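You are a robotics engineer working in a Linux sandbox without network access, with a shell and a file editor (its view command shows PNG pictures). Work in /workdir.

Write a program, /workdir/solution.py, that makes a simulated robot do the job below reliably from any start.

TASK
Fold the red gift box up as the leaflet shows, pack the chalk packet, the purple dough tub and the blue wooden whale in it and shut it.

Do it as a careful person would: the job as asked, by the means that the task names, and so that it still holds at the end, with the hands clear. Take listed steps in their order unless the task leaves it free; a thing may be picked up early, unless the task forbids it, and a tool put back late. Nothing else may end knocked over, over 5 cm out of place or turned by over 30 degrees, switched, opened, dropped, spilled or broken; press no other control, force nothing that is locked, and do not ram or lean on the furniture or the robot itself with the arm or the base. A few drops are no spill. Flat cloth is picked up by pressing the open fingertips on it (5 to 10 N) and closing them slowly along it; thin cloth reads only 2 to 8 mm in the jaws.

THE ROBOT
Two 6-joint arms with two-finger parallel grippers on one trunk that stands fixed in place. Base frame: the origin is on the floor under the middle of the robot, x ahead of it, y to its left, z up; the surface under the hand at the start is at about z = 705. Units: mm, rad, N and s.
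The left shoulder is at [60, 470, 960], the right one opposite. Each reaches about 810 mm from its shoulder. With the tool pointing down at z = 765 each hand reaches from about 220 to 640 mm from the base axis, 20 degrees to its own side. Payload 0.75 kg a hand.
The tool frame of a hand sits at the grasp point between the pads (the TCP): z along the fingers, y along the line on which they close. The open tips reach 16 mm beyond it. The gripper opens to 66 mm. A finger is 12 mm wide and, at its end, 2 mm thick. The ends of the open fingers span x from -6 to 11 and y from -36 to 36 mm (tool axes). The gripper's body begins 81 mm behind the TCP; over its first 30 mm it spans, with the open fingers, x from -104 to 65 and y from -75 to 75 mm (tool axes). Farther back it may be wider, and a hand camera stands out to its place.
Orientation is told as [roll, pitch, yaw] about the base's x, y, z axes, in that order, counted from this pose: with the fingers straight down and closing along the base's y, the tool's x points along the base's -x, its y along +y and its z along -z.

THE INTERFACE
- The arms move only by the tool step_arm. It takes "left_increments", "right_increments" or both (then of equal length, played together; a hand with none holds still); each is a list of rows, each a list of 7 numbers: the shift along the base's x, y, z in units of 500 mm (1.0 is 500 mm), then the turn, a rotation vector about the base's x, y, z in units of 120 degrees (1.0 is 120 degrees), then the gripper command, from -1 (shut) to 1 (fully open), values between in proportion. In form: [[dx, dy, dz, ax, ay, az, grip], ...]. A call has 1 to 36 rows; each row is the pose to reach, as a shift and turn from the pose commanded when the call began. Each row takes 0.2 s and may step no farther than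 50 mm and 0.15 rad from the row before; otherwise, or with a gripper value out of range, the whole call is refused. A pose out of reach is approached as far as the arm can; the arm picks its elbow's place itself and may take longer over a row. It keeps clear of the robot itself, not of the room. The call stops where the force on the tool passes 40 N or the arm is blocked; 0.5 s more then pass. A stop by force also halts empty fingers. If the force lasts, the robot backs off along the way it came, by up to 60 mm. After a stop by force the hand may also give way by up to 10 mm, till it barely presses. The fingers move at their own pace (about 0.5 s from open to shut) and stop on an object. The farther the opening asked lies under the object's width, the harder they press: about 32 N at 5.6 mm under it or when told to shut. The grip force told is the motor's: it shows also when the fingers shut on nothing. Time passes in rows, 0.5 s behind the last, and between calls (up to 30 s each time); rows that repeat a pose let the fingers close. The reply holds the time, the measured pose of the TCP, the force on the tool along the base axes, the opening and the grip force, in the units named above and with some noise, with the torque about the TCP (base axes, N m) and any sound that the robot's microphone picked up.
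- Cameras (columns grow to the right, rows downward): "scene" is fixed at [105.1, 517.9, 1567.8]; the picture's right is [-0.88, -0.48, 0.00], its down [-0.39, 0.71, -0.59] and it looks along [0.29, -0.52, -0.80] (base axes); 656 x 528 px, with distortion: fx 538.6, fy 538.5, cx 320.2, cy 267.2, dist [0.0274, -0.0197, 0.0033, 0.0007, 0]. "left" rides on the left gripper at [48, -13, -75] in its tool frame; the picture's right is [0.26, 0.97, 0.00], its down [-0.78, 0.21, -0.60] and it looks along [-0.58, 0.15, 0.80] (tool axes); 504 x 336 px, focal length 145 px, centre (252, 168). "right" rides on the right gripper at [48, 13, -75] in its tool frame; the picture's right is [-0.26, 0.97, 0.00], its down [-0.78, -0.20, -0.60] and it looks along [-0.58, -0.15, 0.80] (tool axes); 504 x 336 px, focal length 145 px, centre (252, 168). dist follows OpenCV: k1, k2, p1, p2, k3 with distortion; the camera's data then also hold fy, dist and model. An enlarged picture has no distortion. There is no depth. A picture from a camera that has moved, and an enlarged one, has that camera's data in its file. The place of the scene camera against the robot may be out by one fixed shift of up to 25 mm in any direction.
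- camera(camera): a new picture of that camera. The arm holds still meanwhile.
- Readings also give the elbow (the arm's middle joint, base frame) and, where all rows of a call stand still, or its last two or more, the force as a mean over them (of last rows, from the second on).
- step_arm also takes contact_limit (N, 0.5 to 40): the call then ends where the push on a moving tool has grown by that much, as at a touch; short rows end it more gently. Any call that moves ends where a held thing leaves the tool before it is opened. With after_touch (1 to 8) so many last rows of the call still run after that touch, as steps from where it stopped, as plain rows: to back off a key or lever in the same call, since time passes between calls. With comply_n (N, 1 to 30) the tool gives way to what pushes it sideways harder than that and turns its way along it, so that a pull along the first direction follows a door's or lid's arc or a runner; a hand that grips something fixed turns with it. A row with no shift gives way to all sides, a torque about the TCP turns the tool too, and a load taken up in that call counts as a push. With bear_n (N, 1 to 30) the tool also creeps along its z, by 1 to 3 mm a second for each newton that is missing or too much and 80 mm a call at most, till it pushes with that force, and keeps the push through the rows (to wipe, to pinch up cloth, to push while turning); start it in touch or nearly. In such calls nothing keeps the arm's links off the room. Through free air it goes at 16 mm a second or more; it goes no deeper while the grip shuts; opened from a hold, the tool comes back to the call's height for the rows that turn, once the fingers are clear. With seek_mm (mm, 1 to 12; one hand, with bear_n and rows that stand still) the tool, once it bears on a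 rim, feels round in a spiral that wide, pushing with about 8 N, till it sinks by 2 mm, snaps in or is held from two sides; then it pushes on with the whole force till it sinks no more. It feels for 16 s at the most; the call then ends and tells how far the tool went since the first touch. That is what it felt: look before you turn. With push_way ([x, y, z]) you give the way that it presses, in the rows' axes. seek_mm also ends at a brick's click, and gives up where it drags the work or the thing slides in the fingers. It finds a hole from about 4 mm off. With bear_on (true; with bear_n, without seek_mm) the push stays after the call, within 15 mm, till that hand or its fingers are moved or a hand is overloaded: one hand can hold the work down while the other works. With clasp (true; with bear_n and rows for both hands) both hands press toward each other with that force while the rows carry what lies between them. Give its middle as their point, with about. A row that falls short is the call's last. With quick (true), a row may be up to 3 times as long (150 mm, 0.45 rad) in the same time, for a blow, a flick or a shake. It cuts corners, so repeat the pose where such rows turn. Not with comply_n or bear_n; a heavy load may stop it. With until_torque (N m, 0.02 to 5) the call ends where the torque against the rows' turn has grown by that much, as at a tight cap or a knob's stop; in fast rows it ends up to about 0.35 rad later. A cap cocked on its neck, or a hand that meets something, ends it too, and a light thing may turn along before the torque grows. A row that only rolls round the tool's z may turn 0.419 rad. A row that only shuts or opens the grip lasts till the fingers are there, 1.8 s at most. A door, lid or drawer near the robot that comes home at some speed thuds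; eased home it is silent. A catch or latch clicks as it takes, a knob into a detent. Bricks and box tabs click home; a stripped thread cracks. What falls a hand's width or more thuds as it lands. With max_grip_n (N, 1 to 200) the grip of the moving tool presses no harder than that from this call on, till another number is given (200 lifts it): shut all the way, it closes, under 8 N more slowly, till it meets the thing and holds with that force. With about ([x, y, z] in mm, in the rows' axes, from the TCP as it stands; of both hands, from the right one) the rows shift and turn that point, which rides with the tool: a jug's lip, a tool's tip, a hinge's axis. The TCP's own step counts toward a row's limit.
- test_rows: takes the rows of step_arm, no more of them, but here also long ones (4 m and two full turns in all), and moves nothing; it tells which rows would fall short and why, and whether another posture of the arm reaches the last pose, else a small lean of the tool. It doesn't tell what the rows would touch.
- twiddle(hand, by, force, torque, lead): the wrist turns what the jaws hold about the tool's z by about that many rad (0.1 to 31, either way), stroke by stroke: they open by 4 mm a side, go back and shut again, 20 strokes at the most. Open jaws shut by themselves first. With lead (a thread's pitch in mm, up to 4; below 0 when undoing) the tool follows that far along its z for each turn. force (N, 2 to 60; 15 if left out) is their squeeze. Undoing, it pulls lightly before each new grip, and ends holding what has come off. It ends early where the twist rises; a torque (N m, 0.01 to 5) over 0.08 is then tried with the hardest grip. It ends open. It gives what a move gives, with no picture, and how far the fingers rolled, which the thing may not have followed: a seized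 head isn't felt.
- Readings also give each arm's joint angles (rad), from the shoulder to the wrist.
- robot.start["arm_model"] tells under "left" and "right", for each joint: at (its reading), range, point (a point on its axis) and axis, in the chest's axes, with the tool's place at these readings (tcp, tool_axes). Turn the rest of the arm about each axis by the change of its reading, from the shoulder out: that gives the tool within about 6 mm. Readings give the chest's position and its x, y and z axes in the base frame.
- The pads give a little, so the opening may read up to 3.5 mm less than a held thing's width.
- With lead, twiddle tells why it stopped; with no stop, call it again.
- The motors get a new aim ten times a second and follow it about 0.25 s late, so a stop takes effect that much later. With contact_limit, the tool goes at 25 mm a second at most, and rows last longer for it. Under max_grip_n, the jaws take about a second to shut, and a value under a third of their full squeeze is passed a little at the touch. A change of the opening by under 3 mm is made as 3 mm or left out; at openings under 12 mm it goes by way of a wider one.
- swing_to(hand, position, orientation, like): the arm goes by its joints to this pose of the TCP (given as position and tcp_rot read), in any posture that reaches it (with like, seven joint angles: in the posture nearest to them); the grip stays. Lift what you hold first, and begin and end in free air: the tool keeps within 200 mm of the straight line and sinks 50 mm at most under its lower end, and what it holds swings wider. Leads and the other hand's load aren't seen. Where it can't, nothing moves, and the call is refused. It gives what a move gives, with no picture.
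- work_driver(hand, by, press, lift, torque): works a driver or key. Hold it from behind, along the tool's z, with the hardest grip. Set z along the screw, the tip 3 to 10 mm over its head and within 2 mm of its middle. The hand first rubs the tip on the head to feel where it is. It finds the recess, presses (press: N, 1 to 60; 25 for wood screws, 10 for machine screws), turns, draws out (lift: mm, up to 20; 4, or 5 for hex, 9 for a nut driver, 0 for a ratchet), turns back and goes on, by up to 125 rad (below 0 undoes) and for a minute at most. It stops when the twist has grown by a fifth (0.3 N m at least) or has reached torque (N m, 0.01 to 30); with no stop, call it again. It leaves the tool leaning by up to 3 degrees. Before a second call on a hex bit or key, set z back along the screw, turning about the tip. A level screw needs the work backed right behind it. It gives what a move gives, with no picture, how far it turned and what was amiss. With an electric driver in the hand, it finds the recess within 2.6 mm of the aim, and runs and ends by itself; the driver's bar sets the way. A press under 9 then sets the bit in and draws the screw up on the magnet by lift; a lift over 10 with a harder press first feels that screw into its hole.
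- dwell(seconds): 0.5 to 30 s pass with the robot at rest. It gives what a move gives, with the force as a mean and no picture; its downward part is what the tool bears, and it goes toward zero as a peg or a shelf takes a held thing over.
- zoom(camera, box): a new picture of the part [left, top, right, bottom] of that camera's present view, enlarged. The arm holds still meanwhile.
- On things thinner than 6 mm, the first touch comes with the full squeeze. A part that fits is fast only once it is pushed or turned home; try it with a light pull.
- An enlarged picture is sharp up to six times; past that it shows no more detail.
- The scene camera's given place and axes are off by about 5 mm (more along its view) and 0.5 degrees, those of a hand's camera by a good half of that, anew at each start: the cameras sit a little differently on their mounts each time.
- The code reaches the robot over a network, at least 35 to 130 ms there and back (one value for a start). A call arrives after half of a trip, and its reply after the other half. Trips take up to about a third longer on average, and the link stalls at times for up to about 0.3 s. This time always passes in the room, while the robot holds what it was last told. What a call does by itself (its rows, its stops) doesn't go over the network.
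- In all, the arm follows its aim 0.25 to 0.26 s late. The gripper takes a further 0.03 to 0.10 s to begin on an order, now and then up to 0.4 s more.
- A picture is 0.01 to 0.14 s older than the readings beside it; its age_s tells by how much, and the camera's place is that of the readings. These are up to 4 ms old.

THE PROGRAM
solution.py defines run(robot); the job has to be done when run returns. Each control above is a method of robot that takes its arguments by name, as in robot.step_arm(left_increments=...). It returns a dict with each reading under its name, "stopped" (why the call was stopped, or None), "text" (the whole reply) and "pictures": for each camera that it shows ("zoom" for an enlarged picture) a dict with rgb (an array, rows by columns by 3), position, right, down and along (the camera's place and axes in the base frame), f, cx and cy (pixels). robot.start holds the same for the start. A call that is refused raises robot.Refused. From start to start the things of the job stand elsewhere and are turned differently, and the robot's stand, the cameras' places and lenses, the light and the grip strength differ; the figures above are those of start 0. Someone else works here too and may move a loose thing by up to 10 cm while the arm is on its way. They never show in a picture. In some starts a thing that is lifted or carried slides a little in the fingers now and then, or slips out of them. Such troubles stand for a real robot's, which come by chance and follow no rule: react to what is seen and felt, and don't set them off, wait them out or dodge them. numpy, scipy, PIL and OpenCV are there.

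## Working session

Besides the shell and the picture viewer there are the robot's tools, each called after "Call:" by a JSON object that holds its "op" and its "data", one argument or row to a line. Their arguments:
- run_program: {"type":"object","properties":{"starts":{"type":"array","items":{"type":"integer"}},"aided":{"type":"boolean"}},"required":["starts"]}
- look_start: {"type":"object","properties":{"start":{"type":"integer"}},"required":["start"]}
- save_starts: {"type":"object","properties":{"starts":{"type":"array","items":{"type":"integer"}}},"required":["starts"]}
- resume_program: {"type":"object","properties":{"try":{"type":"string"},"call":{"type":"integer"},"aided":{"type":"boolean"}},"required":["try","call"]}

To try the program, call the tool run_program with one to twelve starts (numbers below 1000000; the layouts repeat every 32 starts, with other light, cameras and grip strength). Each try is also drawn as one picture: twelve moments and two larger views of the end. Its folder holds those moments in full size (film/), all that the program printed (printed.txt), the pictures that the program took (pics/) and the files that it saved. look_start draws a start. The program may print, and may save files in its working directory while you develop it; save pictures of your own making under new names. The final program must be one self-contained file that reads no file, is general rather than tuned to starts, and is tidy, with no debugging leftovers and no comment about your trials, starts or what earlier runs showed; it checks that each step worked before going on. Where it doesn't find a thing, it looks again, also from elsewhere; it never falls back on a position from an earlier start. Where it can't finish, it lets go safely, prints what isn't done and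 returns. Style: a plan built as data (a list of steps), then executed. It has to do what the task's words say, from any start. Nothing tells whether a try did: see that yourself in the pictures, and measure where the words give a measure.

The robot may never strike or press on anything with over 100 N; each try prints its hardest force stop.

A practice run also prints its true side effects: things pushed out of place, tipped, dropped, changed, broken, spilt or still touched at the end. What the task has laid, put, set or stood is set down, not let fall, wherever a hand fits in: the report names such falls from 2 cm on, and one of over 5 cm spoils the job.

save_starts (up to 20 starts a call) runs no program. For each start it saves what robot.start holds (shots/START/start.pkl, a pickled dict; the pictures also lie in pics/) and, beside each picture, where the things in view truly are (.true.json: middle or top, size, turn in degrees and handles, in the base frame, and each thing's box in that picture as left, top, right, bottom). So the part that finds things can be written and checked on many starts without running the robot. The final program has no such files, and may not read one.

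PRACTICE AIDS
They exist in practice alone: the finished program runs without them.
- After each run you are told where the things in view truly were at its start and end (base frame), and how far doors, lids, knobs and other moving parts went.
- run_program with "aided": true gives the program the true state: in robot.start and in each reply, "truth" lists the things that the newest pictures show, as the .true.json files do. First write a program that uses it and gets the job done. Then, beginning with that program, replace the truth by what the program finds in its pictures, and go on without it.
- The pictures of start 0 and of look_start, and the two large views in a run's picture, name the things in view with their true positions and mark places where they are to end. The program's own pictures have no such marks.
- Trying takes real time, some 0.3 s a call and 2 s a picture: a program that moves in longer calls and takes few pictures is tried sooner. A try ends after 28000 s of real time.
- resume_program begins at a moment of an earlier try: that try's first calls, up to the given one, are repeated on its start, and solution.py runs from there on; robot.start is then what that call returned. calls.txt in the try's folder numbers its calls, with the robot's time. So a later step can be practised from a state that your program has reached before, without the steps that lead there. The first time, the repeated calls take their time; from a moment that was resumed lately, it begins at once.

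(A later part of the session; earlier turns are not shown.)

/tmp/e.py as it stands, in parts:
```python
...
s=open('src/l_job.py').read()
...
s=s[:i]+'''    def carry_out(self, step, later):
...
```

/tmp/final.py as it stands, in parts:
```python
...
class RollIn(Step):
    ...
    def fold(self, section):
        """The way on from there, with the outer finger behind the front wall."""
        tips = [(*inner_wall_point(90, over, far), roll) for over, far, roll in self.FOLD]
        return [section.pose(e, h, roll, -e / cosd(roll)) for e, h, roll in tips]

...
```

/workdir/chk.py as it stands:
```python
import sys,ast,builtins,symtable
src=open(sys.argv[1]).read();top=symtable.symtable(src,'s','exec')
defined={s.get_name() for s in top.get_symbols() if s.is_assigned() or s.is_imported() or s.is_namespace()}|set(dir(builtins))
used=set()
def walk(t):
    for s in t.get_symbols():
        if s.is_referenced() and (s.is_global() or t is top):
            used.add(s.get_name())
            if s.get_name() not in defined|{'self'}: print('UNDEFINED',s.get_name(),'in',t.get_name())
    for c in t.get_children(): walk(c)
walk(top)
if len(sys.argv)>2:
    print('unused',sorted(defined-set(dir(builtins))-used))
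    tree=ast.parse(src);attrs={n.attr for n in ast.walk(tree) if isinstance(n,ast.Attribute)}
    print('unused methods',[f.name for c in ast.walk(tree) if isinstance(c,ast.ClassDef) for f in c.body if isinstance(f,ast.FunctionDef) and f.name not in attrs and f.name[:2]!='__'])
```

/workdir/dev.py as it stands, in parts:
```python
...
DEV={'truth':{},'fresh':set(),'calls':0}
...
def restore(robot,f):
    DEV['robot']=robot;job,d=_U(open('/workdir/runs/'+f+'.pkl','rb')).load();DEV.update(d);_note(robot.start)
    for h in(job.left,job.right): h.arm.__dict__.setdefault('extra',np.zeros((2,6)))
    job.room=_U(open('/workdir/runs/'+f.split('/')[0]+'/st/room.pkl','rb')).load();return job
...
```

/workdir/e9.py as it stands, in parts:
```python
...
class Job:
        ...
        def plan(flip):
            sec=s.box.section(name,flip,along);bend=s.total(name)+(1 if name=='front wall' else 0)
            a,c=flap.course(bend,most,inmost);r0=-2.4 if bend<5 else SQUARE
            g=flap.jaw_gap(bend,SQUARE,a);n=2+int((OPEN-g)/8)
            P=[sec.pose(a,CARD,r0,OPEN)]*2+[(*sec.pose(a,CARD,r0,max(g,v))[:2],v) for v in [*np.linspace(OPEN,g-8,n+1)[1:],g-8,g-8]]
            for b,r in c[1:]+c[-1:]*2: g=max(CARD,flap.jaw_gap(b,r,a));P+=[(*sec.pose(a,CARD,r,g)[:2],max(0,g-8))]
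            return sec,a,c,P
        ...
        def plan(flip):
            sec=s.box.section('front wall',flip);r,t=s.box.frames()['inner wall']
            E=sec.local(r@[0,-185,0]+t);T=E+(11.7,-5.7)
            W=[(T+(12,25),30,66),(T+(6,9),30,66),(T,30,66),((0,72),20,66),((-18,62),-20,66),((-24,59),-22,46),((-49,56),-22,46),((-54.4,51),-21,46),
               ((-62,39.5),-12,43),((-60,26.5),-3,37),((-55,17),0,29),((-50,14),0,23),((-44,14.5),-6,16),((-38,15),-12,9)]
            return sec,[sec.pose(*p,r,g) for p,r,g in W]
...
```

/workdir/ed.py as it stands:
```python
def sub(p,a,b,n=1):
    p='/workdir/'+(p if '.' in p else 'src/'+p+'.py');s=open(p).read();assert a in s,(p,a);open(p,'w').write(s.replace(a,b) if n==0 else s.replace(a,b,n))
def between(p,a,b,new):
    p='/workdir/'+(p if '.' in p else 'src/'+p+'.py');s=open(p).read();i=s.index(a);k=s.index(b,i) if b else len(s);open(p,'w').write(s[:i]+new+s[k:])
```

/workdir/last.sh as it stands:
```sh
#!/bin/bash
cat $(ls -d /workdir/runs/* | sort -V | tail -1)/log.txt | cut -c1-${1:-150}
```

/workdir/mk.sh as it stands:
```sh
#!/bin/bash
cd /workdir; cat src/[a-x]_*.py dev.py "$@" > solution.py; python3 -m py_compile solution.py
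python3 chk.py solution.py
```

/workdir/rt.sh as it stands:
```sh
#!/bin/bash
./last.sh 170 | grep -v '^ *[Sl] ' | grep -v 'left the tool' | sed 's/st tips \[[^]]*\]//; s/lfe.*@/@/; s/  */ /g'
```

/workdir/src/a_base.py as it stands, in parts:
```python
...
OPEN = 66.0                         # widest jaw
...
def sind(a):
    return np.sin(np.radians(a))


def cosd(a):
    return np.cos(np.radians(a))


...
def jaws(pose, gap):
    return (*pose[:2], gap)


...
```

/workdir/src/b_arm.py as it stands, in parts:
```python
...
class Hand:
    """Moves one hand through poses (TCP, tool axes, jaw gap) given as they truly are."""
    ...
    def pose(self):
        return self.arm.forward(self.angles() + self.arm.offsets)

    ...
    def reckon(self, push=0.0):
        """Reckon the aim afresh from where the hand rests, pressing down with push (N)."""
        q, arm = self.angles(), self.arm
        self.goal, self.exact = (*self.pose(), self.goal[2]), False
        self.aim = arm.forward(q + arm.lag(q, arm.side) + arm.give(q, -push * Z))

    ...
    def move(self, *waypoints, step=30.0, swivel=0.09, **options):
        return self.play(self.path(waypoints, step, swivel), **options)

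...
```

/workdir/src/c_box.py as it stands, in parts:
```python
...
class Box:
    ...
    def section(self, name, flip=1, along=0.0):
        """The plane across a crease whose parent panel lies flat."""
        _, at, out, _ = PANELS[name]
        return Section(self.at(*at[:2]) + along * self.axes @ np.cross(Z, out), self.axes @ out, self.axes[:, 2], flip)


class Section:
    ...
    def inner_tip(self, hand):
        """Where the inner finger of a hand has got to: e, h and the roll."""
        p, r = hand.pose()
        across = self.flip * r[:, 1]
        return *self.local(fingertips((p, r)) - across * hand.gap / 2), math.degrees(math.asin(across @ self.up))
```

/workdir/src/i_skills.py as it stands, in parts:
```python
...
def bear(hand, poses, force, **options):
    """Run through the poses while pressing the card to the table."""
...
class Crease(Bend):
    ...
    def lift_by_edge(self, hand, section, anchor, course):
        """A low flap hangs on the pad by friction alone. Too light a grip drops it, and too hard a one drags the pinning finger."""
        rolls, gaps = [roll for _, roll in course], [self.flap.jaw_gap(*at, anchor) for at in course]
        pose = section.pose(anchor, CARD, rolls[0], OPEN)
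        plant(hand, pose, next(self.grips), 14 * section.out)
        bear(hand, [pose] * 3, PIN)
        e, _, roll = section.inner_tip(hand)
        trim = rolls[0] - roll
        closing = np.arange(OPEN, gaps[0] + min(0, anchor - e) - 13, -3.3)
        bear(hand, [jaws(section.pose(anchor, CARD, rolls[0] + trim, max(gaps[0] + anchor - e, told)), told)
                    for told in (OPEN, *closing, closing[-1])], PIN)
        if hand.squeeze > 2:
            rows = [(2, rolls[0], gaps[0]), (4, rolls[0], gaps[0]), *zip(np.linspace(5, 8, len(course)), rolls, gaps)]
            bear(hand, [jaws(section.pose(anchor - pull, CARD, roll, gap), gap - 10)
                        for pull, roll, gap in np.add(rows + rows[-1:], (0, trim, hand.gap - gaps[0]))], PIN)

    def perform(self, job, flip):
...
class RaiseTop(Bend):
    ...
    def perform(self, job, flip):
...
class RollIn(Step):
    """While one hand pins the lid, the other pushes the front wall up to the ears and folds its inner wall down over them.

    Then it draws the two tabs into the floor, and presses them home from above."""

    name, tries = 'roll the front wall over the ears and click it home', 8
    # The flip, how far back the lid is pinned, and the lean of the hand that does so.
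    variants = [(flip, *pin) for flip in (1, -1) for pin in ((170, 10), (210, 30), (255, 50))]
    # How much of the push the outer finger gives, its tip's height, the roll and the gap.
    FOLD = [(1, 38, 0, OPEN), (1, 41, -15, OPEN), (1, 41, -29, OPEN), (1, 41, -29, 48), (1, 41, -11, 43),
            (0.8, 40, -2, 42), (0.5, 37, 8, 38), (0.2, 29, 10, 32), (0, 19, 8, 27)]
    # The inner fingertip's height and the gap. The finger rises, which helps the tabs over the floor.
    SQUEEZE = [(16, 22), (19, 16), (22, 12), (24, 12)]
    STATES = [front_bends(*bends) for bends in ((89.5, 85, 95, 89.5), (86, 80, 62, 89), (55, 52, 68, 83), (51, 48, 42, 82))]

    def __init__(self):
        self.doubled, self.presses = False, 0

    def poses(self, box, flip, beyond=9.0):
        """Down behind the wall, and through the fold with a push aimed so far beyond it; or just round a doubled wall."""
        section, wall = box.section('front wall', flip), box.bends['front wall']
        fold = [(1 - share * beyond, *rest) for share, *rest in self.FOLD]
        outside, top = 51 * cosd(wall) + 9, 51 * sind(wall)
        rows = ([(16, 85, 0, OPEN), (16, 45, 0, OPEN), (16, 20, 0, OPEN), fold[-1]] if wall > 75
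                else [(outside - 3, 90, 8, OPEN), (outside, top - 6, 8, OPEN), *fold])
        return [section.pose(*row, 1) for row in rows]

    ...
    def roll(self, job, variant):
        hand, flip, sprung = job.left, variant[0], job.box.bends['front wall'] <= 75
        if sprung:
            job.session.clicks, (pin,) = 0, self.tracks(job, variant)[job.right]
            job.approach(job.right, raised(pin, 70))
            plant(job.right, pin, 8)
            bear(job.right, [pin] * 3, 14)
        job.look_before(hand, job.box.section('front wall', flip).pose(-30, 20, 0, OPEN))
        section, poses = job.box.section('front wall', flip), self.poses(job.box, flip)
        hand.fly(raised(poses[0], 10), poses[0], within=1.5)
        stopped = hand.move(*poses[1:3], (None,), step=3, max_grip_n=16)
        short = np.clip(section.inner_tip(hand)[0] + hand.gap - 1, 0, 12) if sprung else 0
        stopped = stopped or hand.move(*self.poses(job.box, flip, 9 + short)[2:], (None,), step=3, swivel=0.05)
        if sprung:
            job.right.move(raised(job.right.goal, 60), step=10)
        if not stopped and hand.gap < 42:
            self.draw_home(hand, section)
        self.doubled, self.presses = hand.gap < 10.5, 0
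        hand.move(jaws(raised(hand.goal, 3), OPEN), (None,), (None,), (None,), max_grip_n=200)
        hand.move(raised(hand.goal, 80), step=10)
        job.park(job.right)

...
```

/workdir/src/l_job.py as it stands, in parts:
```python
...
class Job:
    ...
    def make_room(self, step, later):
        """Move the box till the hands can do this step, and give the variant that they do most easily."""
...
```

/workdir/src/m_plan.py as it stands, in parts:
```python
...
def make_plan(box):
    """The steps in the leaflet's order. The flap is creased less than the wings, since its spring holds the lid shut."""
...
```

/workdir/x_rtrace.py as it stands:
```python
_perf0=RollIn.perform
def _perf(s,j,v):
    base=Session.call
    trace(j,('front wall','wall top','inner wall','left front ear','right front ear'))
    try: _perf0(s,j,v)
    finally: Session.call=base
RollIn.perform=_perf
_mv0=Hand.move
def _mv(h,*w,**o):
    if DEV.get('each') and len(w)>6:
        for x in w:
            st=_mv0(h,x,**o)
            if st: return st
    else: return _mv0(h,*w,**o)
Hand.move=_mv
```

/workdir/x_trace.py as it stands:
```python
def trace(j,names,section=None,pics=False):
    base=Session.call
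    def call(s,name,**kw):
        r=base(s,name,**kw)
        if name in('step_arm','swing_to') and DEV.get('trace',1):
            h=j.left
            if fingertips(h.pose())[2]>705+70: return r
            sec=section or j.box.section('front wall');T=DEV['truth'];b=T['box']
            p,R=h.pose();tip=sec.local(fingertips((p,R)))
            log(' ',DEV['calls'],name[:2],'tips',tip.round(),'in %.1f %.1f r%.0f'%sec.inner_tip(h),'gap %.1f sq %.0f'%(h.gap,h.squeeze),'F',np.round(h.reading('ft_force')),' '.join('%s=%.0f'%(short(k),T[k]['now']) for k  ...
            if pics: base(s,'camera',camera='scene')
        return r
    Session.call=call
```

```bash
cd /workdir; cat > t.py <<'E'
from ed import *
between('i_skills',"    FOLD = [(1, 38","    # The inner fingertip's height",'''    FOLD = [(1, 42, -35, 42), (0.8, 41, -22, 38), (0.5, 40, -8, 35), (0.25, 36, 3, 32), (0.1, 30, 8, 28), (0, 24, 8, 24)]
''')
sub('i_skills','outside, top = 51 * cosd(wall) + 9, 51 * sind(wall)','outside, top = 51 * cosd(wall) + 30, 51 * sind(wall)')
sub('i_skills','[(outside - 3, 90, 8, OPEN), (outside, top - 6, 8, OPEN), *fold]','[(outside, 90, *fold[0][2:]), (outside, top, *fold[0][2:]), *fold]')
sub('i_skills','''        short = np.clip(section.inner_tip(hand)[0] + hand.gap - 1, 0, 12) if sprung else 0
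''','''        e, _, roll = section.inner_tip(hand)
        short = np.clip(e + hand.gap * cosd(roll) - 1, 0, 12) if sprung else 0
''')
E
python3 t.py; cat > r.py <<'E'
def dh(self,hand,section):
    for h,gap in ((20,18),(20,14),(20,10)):
        hand.move(jaws(section.pose(2-gap,h,4,gap),max(0,gap-12)),(None,),step=2,max_grip_n=200)
    hand.move(jaws(section.pose(-8.5,20,0,10),0),(None,),step=2,swivel=0.05)
    bear(hand,[hand.goal]*4,14)
    e,h,_=section.inner_tip(hand)
    for roll in (4,8,12,16,20,24):
        gap=9*cosd(roll)+(52-h)*sind(roll)
        bear(hand,[jaws(section.pose(-8.5,20,roll,gap),0)]*3,14)
    hand.reckon(14)
RollIn.draw_home=dh
_mv1=Hand.move
def run(robot):
    j=restore(robot,'130_start8/st/457');DEV['each']=1;plan=make_plan(DEV['box0']);s=plan[11]
    v=j.make_room(s,plan[12:]);s.perform(j,v)
E
sed -i 's/len(w)>6/len(w)>5/' x_rtrace.py; ./mk.sh x_trace.py x_rtrace.py r.py; sed -i 's/s\/lfe.\*@\/@\/; //' rt.sh
```

```text
(no output)
```

Call:
{"op": "resume_program", "data": {
  "try": "130_start8",
  "call": 457,
  "aided": true
}}

```text
start 8: the program ran to its end; ended at 1109 s after 71 calls; force stops 0; side effects: none; picture: runs/138_start8/film.png
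truly, at the start (base frame, mm): red gift box middle [410.0, 224.0, 706.0], turned -16.0 degrees; chalk packet middle [524.0, -102.0, 720.0], turned -86.0 degrees; red gift box inside top [411.0, 226.0, 708.0], turned -16.0 degrees; purple dough tub middle [438.0, -111.0, 725.0], turned -91.0 degrees; blue wooden whale middle [355.0, -95.0, 720.0], turned -99.0 degrees; red gift box back wall middle [438.0, 322.0, 706.0], turned to -0.0 degrees (shut 90.0, open 0.0); red gift box right side middle [523.0, 192.0, 706.0], turned to 0.0 degrees (shut 90.0, open 0.0); red gift box right back ear middle [551.0, 290.0, 706.0], turned to 0.0 degrees (shut 90.0, open 0.0); red gift box front wall middle [383.0, 125.0, 706.0], turned to -0.0 degrees (shut 90.0, open 0.0); red gift box left side middle [298.0, 256.0, 706.0], turned to -0.0 degrees (shut 90.0, open 0.0); red gift box right front ear middle [495.0, 94.0, 706.0], turned to -0.0 degrees (shut 90.0, open 0.0); red gift box wall top middle [375.0, 98.0, 706.0], turned to -0.0 degrees (shut 90.0, open 0.0); red gift box left back ear middle [325.0, 353.0, 706.0], turned to 0.0 degrees (shut 90.0, open 0.0); tray of presents middle [438.0, -101.0, 712.0], turned -91.0 degrees; red gift box lid middle [464.0, 416.0, 706.0], turned to 0.0 degrees (shut 90.0, open 0.0); red gift box inner wall middle [367.0, 70.0, 706.0], turned to -0.0 degrees (shut 90.0, open 0.0)
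truly, at the end (base frame, mm): red gift box middle [426.0, 367.0, 706.0], turned 164.0 degrees; chalk packet middle [524.0, -102.0, 720.0], turned -86.0 degrees; red gift box inside top [426.0, 366.0, 708.0], turned 164.0 degrees; purple dough tub middle [438.0, -111.0, 725.0], turned -91.0 degrees; blue wooden whale middle [355.0, -95.0, 720.0], turned -99.0 degrees; red gift box right back ear middle [340.0, 308.0, 735.0], turned to 74.5 degrees (shut 90.0, open 0.0); red gift box left back ear middle [468.0, 272.0, 735.0], turned to 76.2 degrees (shut 90.0, open 0.0); red gift box inner wall middle [449.0, 447.0, 763.0], turned to 65.7 degrees (shut 90.0, open 0.0); red gift box right side middle [336.0, 393.0, 732.0], turned to 84.4 degrees (shut 90.0, open 0.0); red gift box back wall middle [398.0, 269.0, 706.0], turned to 0.0 degrees (shut 90.0, open 0.0); red gift box left side middle [517.0, 341.0, 732.0], turned to 82.9 degrees (shut 90.0, open 0.0); red gift box lid middle [371.0, 176.0, 706.0], turned to -0.0 degrees (shut 90.0, open 0.0); red gift box right front ear middle [385.0, 459.0, 735.0], turned to 83.3 degrees (shut 90.0, open 0.0); red gift box left front ear middle [511.0, 423.0, 735.0], turned to 82.1 degrees (shut 90.0, open 0.0); red gift box right lid wing middle [268.0, 202.0, 707.0], turned to 0.4 degrees (shut 90.0, open 0.0); red gift box front wall middle [452.0, 456.0, 727.0], turned to 53.0 degrees (shut 90.0, open 0.0)
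truly, parts that move: red gift box back wall turns from 90 (shut) to 0 (open) degrees: -0 at the start, -0.7 to 0.1 on the way, 0 at the end; red gift box right side turns from 90 (shut) to 0 (open) degrees: 0 at the start, 0 to 88.4 on the way, 84.4 at the end; red gift box right back ear turns from 90 (shut) to 0 (open) degrees: 0 at the start, 0 to 74.6 on the way, 74.5 at the end; red gift box front wall turns from 90 (shut) to 0 (open) degrees: -0 at the start, -0 to 91.2 on the way, 53 at the end; red gift box left side turns from 90 (shut) to 0 (open) degrees: -0 at the start, -0 to 88.4 on the way, 82.9 at the end; red gift box right front ear turns from 90 (shut) to 0 (open) degrees: -0 at the start, -0 to 96 on the way, 83.3 at the end; red gift box wall top turns from 90 (shut) to 0 (open) degrees: -0 at the start, -0 to 33.8 on the way, 33.8 at the end; red gift box left back ear turns from 90 (shut) to 0 (open) degrees: 0 at the start, 0 to 76.3 on the way, 76.2 at the end
```

```bash
cd /workdir; ./rt.sh
```

```text
 move [482. 373. -1.] [422. 373. 164.] 12
 try (1, 255, 50) ease 0.7
 miss 5
 499 in -7.3 63.3 r-34 gap 42.0 sq 0 F [2. 3. 0.] fw=80 iw=47 lfe=92 rfe=88 @425,374,706 t0 
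 500 in -29.8 66.8 r-34 gap 42.6 sq 2 F [4. 5. 0.] fw=91 iw=46 lfe=96 rfe=95 @425,374,707 t1 
 501 in -30.5 68.0 r-34 gap 43.1 sq 2 F [3. 7. 0.] fw=91 iw=46 lfe=96 rfe=95 @425,374,708 t1 
 502 in -30.8 58.0 r-21 gap 38.9 sq 2 F [3. 6. 1.] fw=91 iw=61 lfe=95 rfe=96 @425,374,706 t0 
 503 in -30.3 50.6 r-8 gap 36.4 sq 2 F [-0. 5. 8.] fw=91 iw=77 lfe=94 rfe=94 @425,374,706 t0 
 504 in -27.5 42.5 r3 gap 33.9 sq 3 F [-0. 5. 16.] fw=91 iw=91 lfe=93 rfe=93 @425,374,706 t0 
 505 in -23.0 35.8 r9 gap 30.5 sq 10 F [-4. 4. 22.] fw=91 iw=100 lfe=92 rfe=92 @426,374,706 t0 
 506 in -19.0 30.5 r8 gap 26.6 sq 8 F [-2. 2. 19.] fw=90 iw=105 lfe=92 rfe=92 @426,374,706 t0 
 507 in -17.9 26.0 r8 gap 25.2 sq 3 F [2. 3. 7.] fw=90 iw=102 lfe=92 rfe=92 @426,374,706 t0 
 508 in -22.4 23.4 r8 gap 23.2 sq 3 F [ 1. -0. 2.] fw=89 iw=98 lfe=90 rfe=90 @423,367,706 t0 STOP
 509 in -22.4 23.4 r8 gap 23.2 sq 2 F [-1. -0. 0.] fw=89 iw=98 lfe=90 rfe=90 @423,367,707 t0 
 510 in -14.7 23.7 r4 gap 9.0 sq 10 F [-2. -1. 5.] fw=90 iw=110 lfe=90 rfe=90 @421,363,706 t0 
 511 in -12.4 23.8 r4 gap 8.7 sq 18 F [-1. 0. 1.] fw=90 iw=110 lfe=90 rfe=90 @421,365,706 t0 
 512 in -9.1 24.4 r4 gap 8.7 sq 18 F [-2. 0. 1.] fw=90 iw=111 lfe=90 rfe=90 @422,368,707 t0 
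 513 in -7.2 24.4 r0 gap 8.4 sq 17 F [-2. 2. 1.] fw=90 iw=114 lfe=90 rfe=90 @422,370,707 t0 
 514 in -6.9 20.9 r0 gap 8.4 sq 17 F [-2. -0. 14.] fw=90 iw=112 lfe=90 rfe=90 @422,370,707 t0 
 515 in -6.6 20.2 r4 gap 8.7 sq 18 F [-1. 0. 7.] fw=90 iw=112 lfe=90 rfe=90 @425,370,706 t0 
 516 in -5.8 19.4 r8 gap 9.8 sq 20 F [-8. 0. 21.] fw=90 iw=111 lfe=90 rfe=90 @425,370,706 t0 
 517 in -6.1 18.6 r12 gap 12.0 sq 22 F [-2. 0. 10.] fw=90 iw=111 lfe=90 rfe=90 @426,370,706 t0 
 518 in -5.8 17.2 r16 gap 14.6 sq 21 F [-6. 0. 18.] fw=90 iw=110 lfe=90 rfe=90 @426,370,706 t0 
 519 in -6.2 16.0 r20 gap 17.4 sq 21 F [-4. 1. 12.] fw=90 iw=110 lfe=90 rfe=90 @427,370,706 t0 
 520 in -6.1 14.5 r24 gap 20.2 sq 21 F [-2. 2. 15.] fw=90 iw=110 lfe=90 rfe=90 @427,370,706 t0 
 521 in -21.8 6.1 r25 gap 64.7 sq 0 F [-0. 2. 5.] fw=88 iw=92 lfe=89 rfe=89 @427,371,706 t0 
 told 2 0.92 fw=53 iw=66 lbe=76 lfe=82 ls=83 rbe=74 rfe=83 rs=84 @426,367,706 y164 t0
```

```bash
cd /workdir; ls; wc -l src/*.py; cat mk.sh; cat dev.py | head -150
```

```text
__pycache__
arg
brief.sh
chk.py
crop.py
d62.py
dev.py
e1.py
e10.py
e11.py
e2.py
e3.py
e4.py
e5.py
e6.py
e7.py
e8.py
e9.py
ed.py
ev.py
ev2.py
f.png
fing.py
fit0.py
fit1.py
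fix.py
full.py
kin.py
last.sh
lay.py
lg.sh
lib.py
lib0.py
lib1.py
lk.py
mk.sh
mont.py
off.py
old_b_arm.py
old_cal.py
old_i_skills.py
pics
r.py
rcal.pkl
reroom.py
rm.png
rm.py
rt.sh
runs
shots
show.sh
sim.py
solution.py
src
src_v1
src_v2
start0
t.py
t1.py
t2.py
t3.py
t4.py
t5.py
tab.py
tr.sh
util.py
v
v.png
x_ct.py
x_ear.py
x_lift.py
x_roll.py
x_rtrace.py
x_stroke.py
x_top.py
x_trace.py
   112 src/a_base.py
   311 src/b_arm.py
   135 src/c_box.py
   249 src/d_see.py
   105 src/e_room.py
    81 src/f_fold.py
    63 src/g_eyes.py
   125 src/h_place.py
   372 src/i_skills.py
   147 src/j_pack.py
    79 src/k_shut.py
   305 src/l_job.py
    25 src/m_plan.py
    16 src/y_run.py
  2125 total
#!/bin/bash
cd /workdir; cat src/[a-x]_*.py dev.py "$@" > solution.py; python3 -m py_compile solution.py
python3 chk.py solution.py

# ---- development harness
import pickle, os, sys
np.set_printoptions(precision=1,suppress=True,linewidth=200)
_LOG=[]
def log(*a):
    if not _LOG: _LOG.append(open('log.txt','w'))
    print(*a,file=_LOG[0],flush=True)
class _P(pickle.Pickler):
    def persistent_id(s,o):
        if isinstance(o,type) and o.__module__==Session.__module__: return o.__name__
        if o is DEV.get('robot',0): return 'ROBOT'
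class _U(pickle.Unpickler):
    def persistent_load(s,n): return DEV['robot'] if n=='ROBOT' else globals()[n]
DEV={'truth':{},'fresh':set(),'calls':0}
def _note(r):
    if r.get('truth'): DEV['fresh']=set()
    for t in r.get('truth',[]) or []:
        k=t['name'].replace('red gift box','').strip() or 'box';DEV['truth'][k]=t;DEV['fresh'].add(k)
_call0=Session.call
def _call(s,name,**kw):
    DEV['calls']+=1
    r=_call0(s,name,**kw);_note(r)
    if 'left_position' in r:
        s.last={k:v for k,v in r.items() if k not in('pictures','truth')}
        extra=[l for l in r['text'].split('\n') if not re.match(r'(time|(left|right)(_position|_tcp_rot|_ft_force|_wrist_torque|_finger_gap|_gripper_force|_joint|_elbow|_mean force| joints)|chest|stopped|truth|stops so far)',l) and l.strip()]
        st=r['stopped'] and r['stopped'].replace('the force on the tool ','').split('(the read')[0].replace('the commanded pose is now the measured one','C=M').replace('(left hand): ','').replace('stopped in ','')
        if extra or (st and 'as much as' not in st): log('  call',DEV['calls'],name,st,extra or '')
    return r
Session.call=_call
def mark(job,tag=''):
    os.makedirs('st',exist_ok=True)
    if job.room is not None and job.room.clear.dtype!='f4': job.room.clear=job.room.clear.astype('f4')
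    room,job.room=job.room,None
    if room is not None and not os.path.exists('st/room.pkl'): _P(open('st/room.pkl','wb')).dump(room)
    _P(open('st/%d.pkl'%DEV['calls'],'wb')).dump((job,{k:v for k,v in DEV.items() if k!='robot'}));job.room=room;log('== mark',DEV['calls'],tag)
def restore(robot,f):
    DEV['robot']=robot;job,d=_U(open('/workdir/runs/'+f+'.pkl','rb')).load();DEV.update(d);_note(robot.start)
    for h in(job.left,job.right): h.arm.__dict__.setdefault('extra',np.zeros((2,6)))
    job.room=_U(open('/workdir/runs/'+f.split('/')[0]+'/st/room.pkl','rb')).load();return job
def begin(robot): DEV['robot']=robot;_note(robot.start)
def truebox():
    truth=DEV['truth'];b=truth['box'];c=np.array(b['centre'])
    M={'back wall':(0,76.6),'front wall':(0,-76.6),'right side':(91.5,0),'left side':(-91.5,0)}
    F={'lid':(0,127.6),'lid flap':(0,270.7),'right lid wing':(87,199.3),'left lid wing':(-87,199.3)}
    if all(abs(truth[k]['now'])<2 for k in('lid','back wall') if k in truth): M.update(F)
    A=[(0,0)];B=[c[:2]]
    for k,v in M.items():
        if k in DEV['fresh']: A+=[v];B+=[truth[k]['pivot'][:2]]
    A=np.array(A)@[1,1j];B=np.array(B)@[1,1j]
    r=np.sum((B-B.mean())*np.conj(A-A.mean()))+5000*np.exp(1j*np.radians(b['yaw']));r/=abs(r);t=B.mean()-r*A.mean()
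    return Box([t.real,t.imag,705],turn(Z,np.degrees(np.angle(r))),{k:truth[k]['now'] for k in PANELS if k in truth})
def short(k): return ''.join(w[0] for w in k.split())
def tstate():
    T=DEV['truth'];b=T['box']
    return ' '.join('%s=%.0f'%(short(k),t['now']) for k,t in sorted(T.items()) if k in PANELS and k in DEV['fresh'] and abs(t['now'])>0.9)+' @%d,%d,%d y%d t%d'%(*b['centre'],b['yaw'],b['tilt'])+('' if 'box' in DEV['fresh'] else ' STALE')
_fit0=fit_box
def fit_box(*a):
    r=_fit0(*a);DEV['share']=r[2];return r
_refit0=Job.refit
def _refit(j,box,cam,spread,least):
    before=dict(j.doubts);prior=j.box;ok=_refit0(j,box,cam,spread,least);kind='S' if spread[0]>3 else 'l'
    os.makedirs('looks',exist_ok=True);T=truebox() if 'box' in DEV['truth'] else None
    pickle.dump(dict(cam={k:v for k,v in cam.items() if k!='red'},truth=T and T.__dict__,fresh=set(DEV['fresh']),prior=prior.__dict__,doubts=before,kind=kind,got=j.box.__dict__),open('looks/%03d.pkl'%DEV['calls'],'wb'))
    b=j.box;out=[]
    for k in PANELS:
        t=T.bends[k] if T and k in DEV['fresh'] else None
        if before.get(k,0)>6.5 or t is not None and abs(t-b.bends[k])>5: out.append('%s=%.0f/%s'%(short(k),b.bends[k],'?' if t is None else '%.0f'%t))
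    log(' ',kind,DEV['calls'],'%.2f'%DEV['share'],'' if ok else 'REJECT','%d,%d/%d'%(*b.origin[:2],b.yaw),T and (b.origin-T.origin).round().astype(int),*out,('TILT %d'%DEV['truth']['box']['tilt'] if T and DEV['truth']['box']['tilt']>2 else ''))
    return ok
Job.refit=_refit
_room0=Job.make_room
def _room(j,step,later):
    try: v=_room0(j,step,later)
    except Failed as e: log(' ROOM',e);raise
    P=Places(j.box,j.room,False);log(' try',v,'ease %.1f'%step.eases(j,P,[P.here]).max(),*(np.round(step.course(j.box)[1])[[0,-1],0] if isinstance(step,Crease) else ()));return v
Job.make_room=_room
_move0=Job.move_box
def _move(j,route): log(' move',route[0].round(),route[-1].round(),len(route));return _move0(j,route)
Job.move_box=_move
_go0=Job.let_go
def _go(j): log(' MISHAP',DEV['calls'],sys.exc_info()[1]);_go0(j)
Job.let_go=_go
def work(j,first=0,last=None):
    plan=make_plan(DEV.setdefault("box0",j.box))
    for i in range(first,last or len(plan)):
        mark(j,'%d %s t%d'%(i,plan[i].name,j.session.last['time']))
        try: j.carry_out(plan[i],plan[i+1:])
        except Failed as e: log('FAILED',e);break
    else: mark(j,'end')
    if 'box' in DEV['truth']: log(tstate())
_choose0=Pack.choose
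def _choose(s,j):
    r=_choose0(s,j);z=r[1][1][:,2];log(' carry',r[0].name,'lean %.0f roll %.0f'%(np.degrees(np.arcsin(z[0])),np.degrees(np.arcsin(z[1]))),r[2].round(),r[3].round());return r
Pack.choose=_choose
_pf0=Present.find
def _pf(s,cam,centre,reach,allowed=None):
    r=_pf0(s,cam,centre,reach,allowed);t=DEV['truth'].get(s.name) if s.name in DEV['fresh'] else None
    if reach>30 or not r: log('  f',DEV['calls'],short(s.name),reach,r and (r[0][:2].round(),round(r[1])),t and ((np.array(t['centre'])-(r[0] if r else 0)).round(),round(t['yaw']),round(t['tilt'])))
    return r
Present.find=_pf
_insp0=Shut.inspect
def _insp(s,j):
    global fit_box
    keep,got=fit_box,[]
    def spy(box,cam,*a): r=keep(box,cam,*a);got.append((r[2],cam));return r
    prior=j.box;fit_box=spy
    try: _insp0(s,j)
    finally: fit_box=keep
    T=truebox() if 'box' in DEV['truth'] else None;os.makedirs('looks',exist_ok=True)
    pickle.dump(dict(cam={k:v for k,v in got[0][1].items() if k!='red'},truth=T and T.__dict__,prior=prior.__dict__,got=j.box.__dict__,kind='I'),open('looks/I%03d.pkl'%DEV['calls'],'wb'))
    log(' inspect',DEV['calls'],*['%.2f'%g[0] for g in got],s.shut,T and tstate())
Shut.inspect=_insp
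_tell0=Job.tell_apart
def _tell(s,cam,states,doubt):
    r=_tell0(s,cam,states,doubt);log(' told',states.index(r[0]),'%.2f'%r[1],'box' in DEV['truth'] and tstate());return r
Job.tell_apart=_tell
_lsb0=let_spring_back
def let_spring_back(j,sec):
    e=sec.inner_tip(j.left)[0];DEV['share']=None;_lsb0(j,sec)
    if DEV['share'] is not None: log('  off e%.0f %.2f'%(e,DEV['share']))
_plant0=plant
def plant(hand,pose,*a):
    _plant0(hand,pose,*a);m=np.hypot(*(hand.pose()[0]-pose[0])[:2])
    if m>4: log('  miss %.0f'%m)
```

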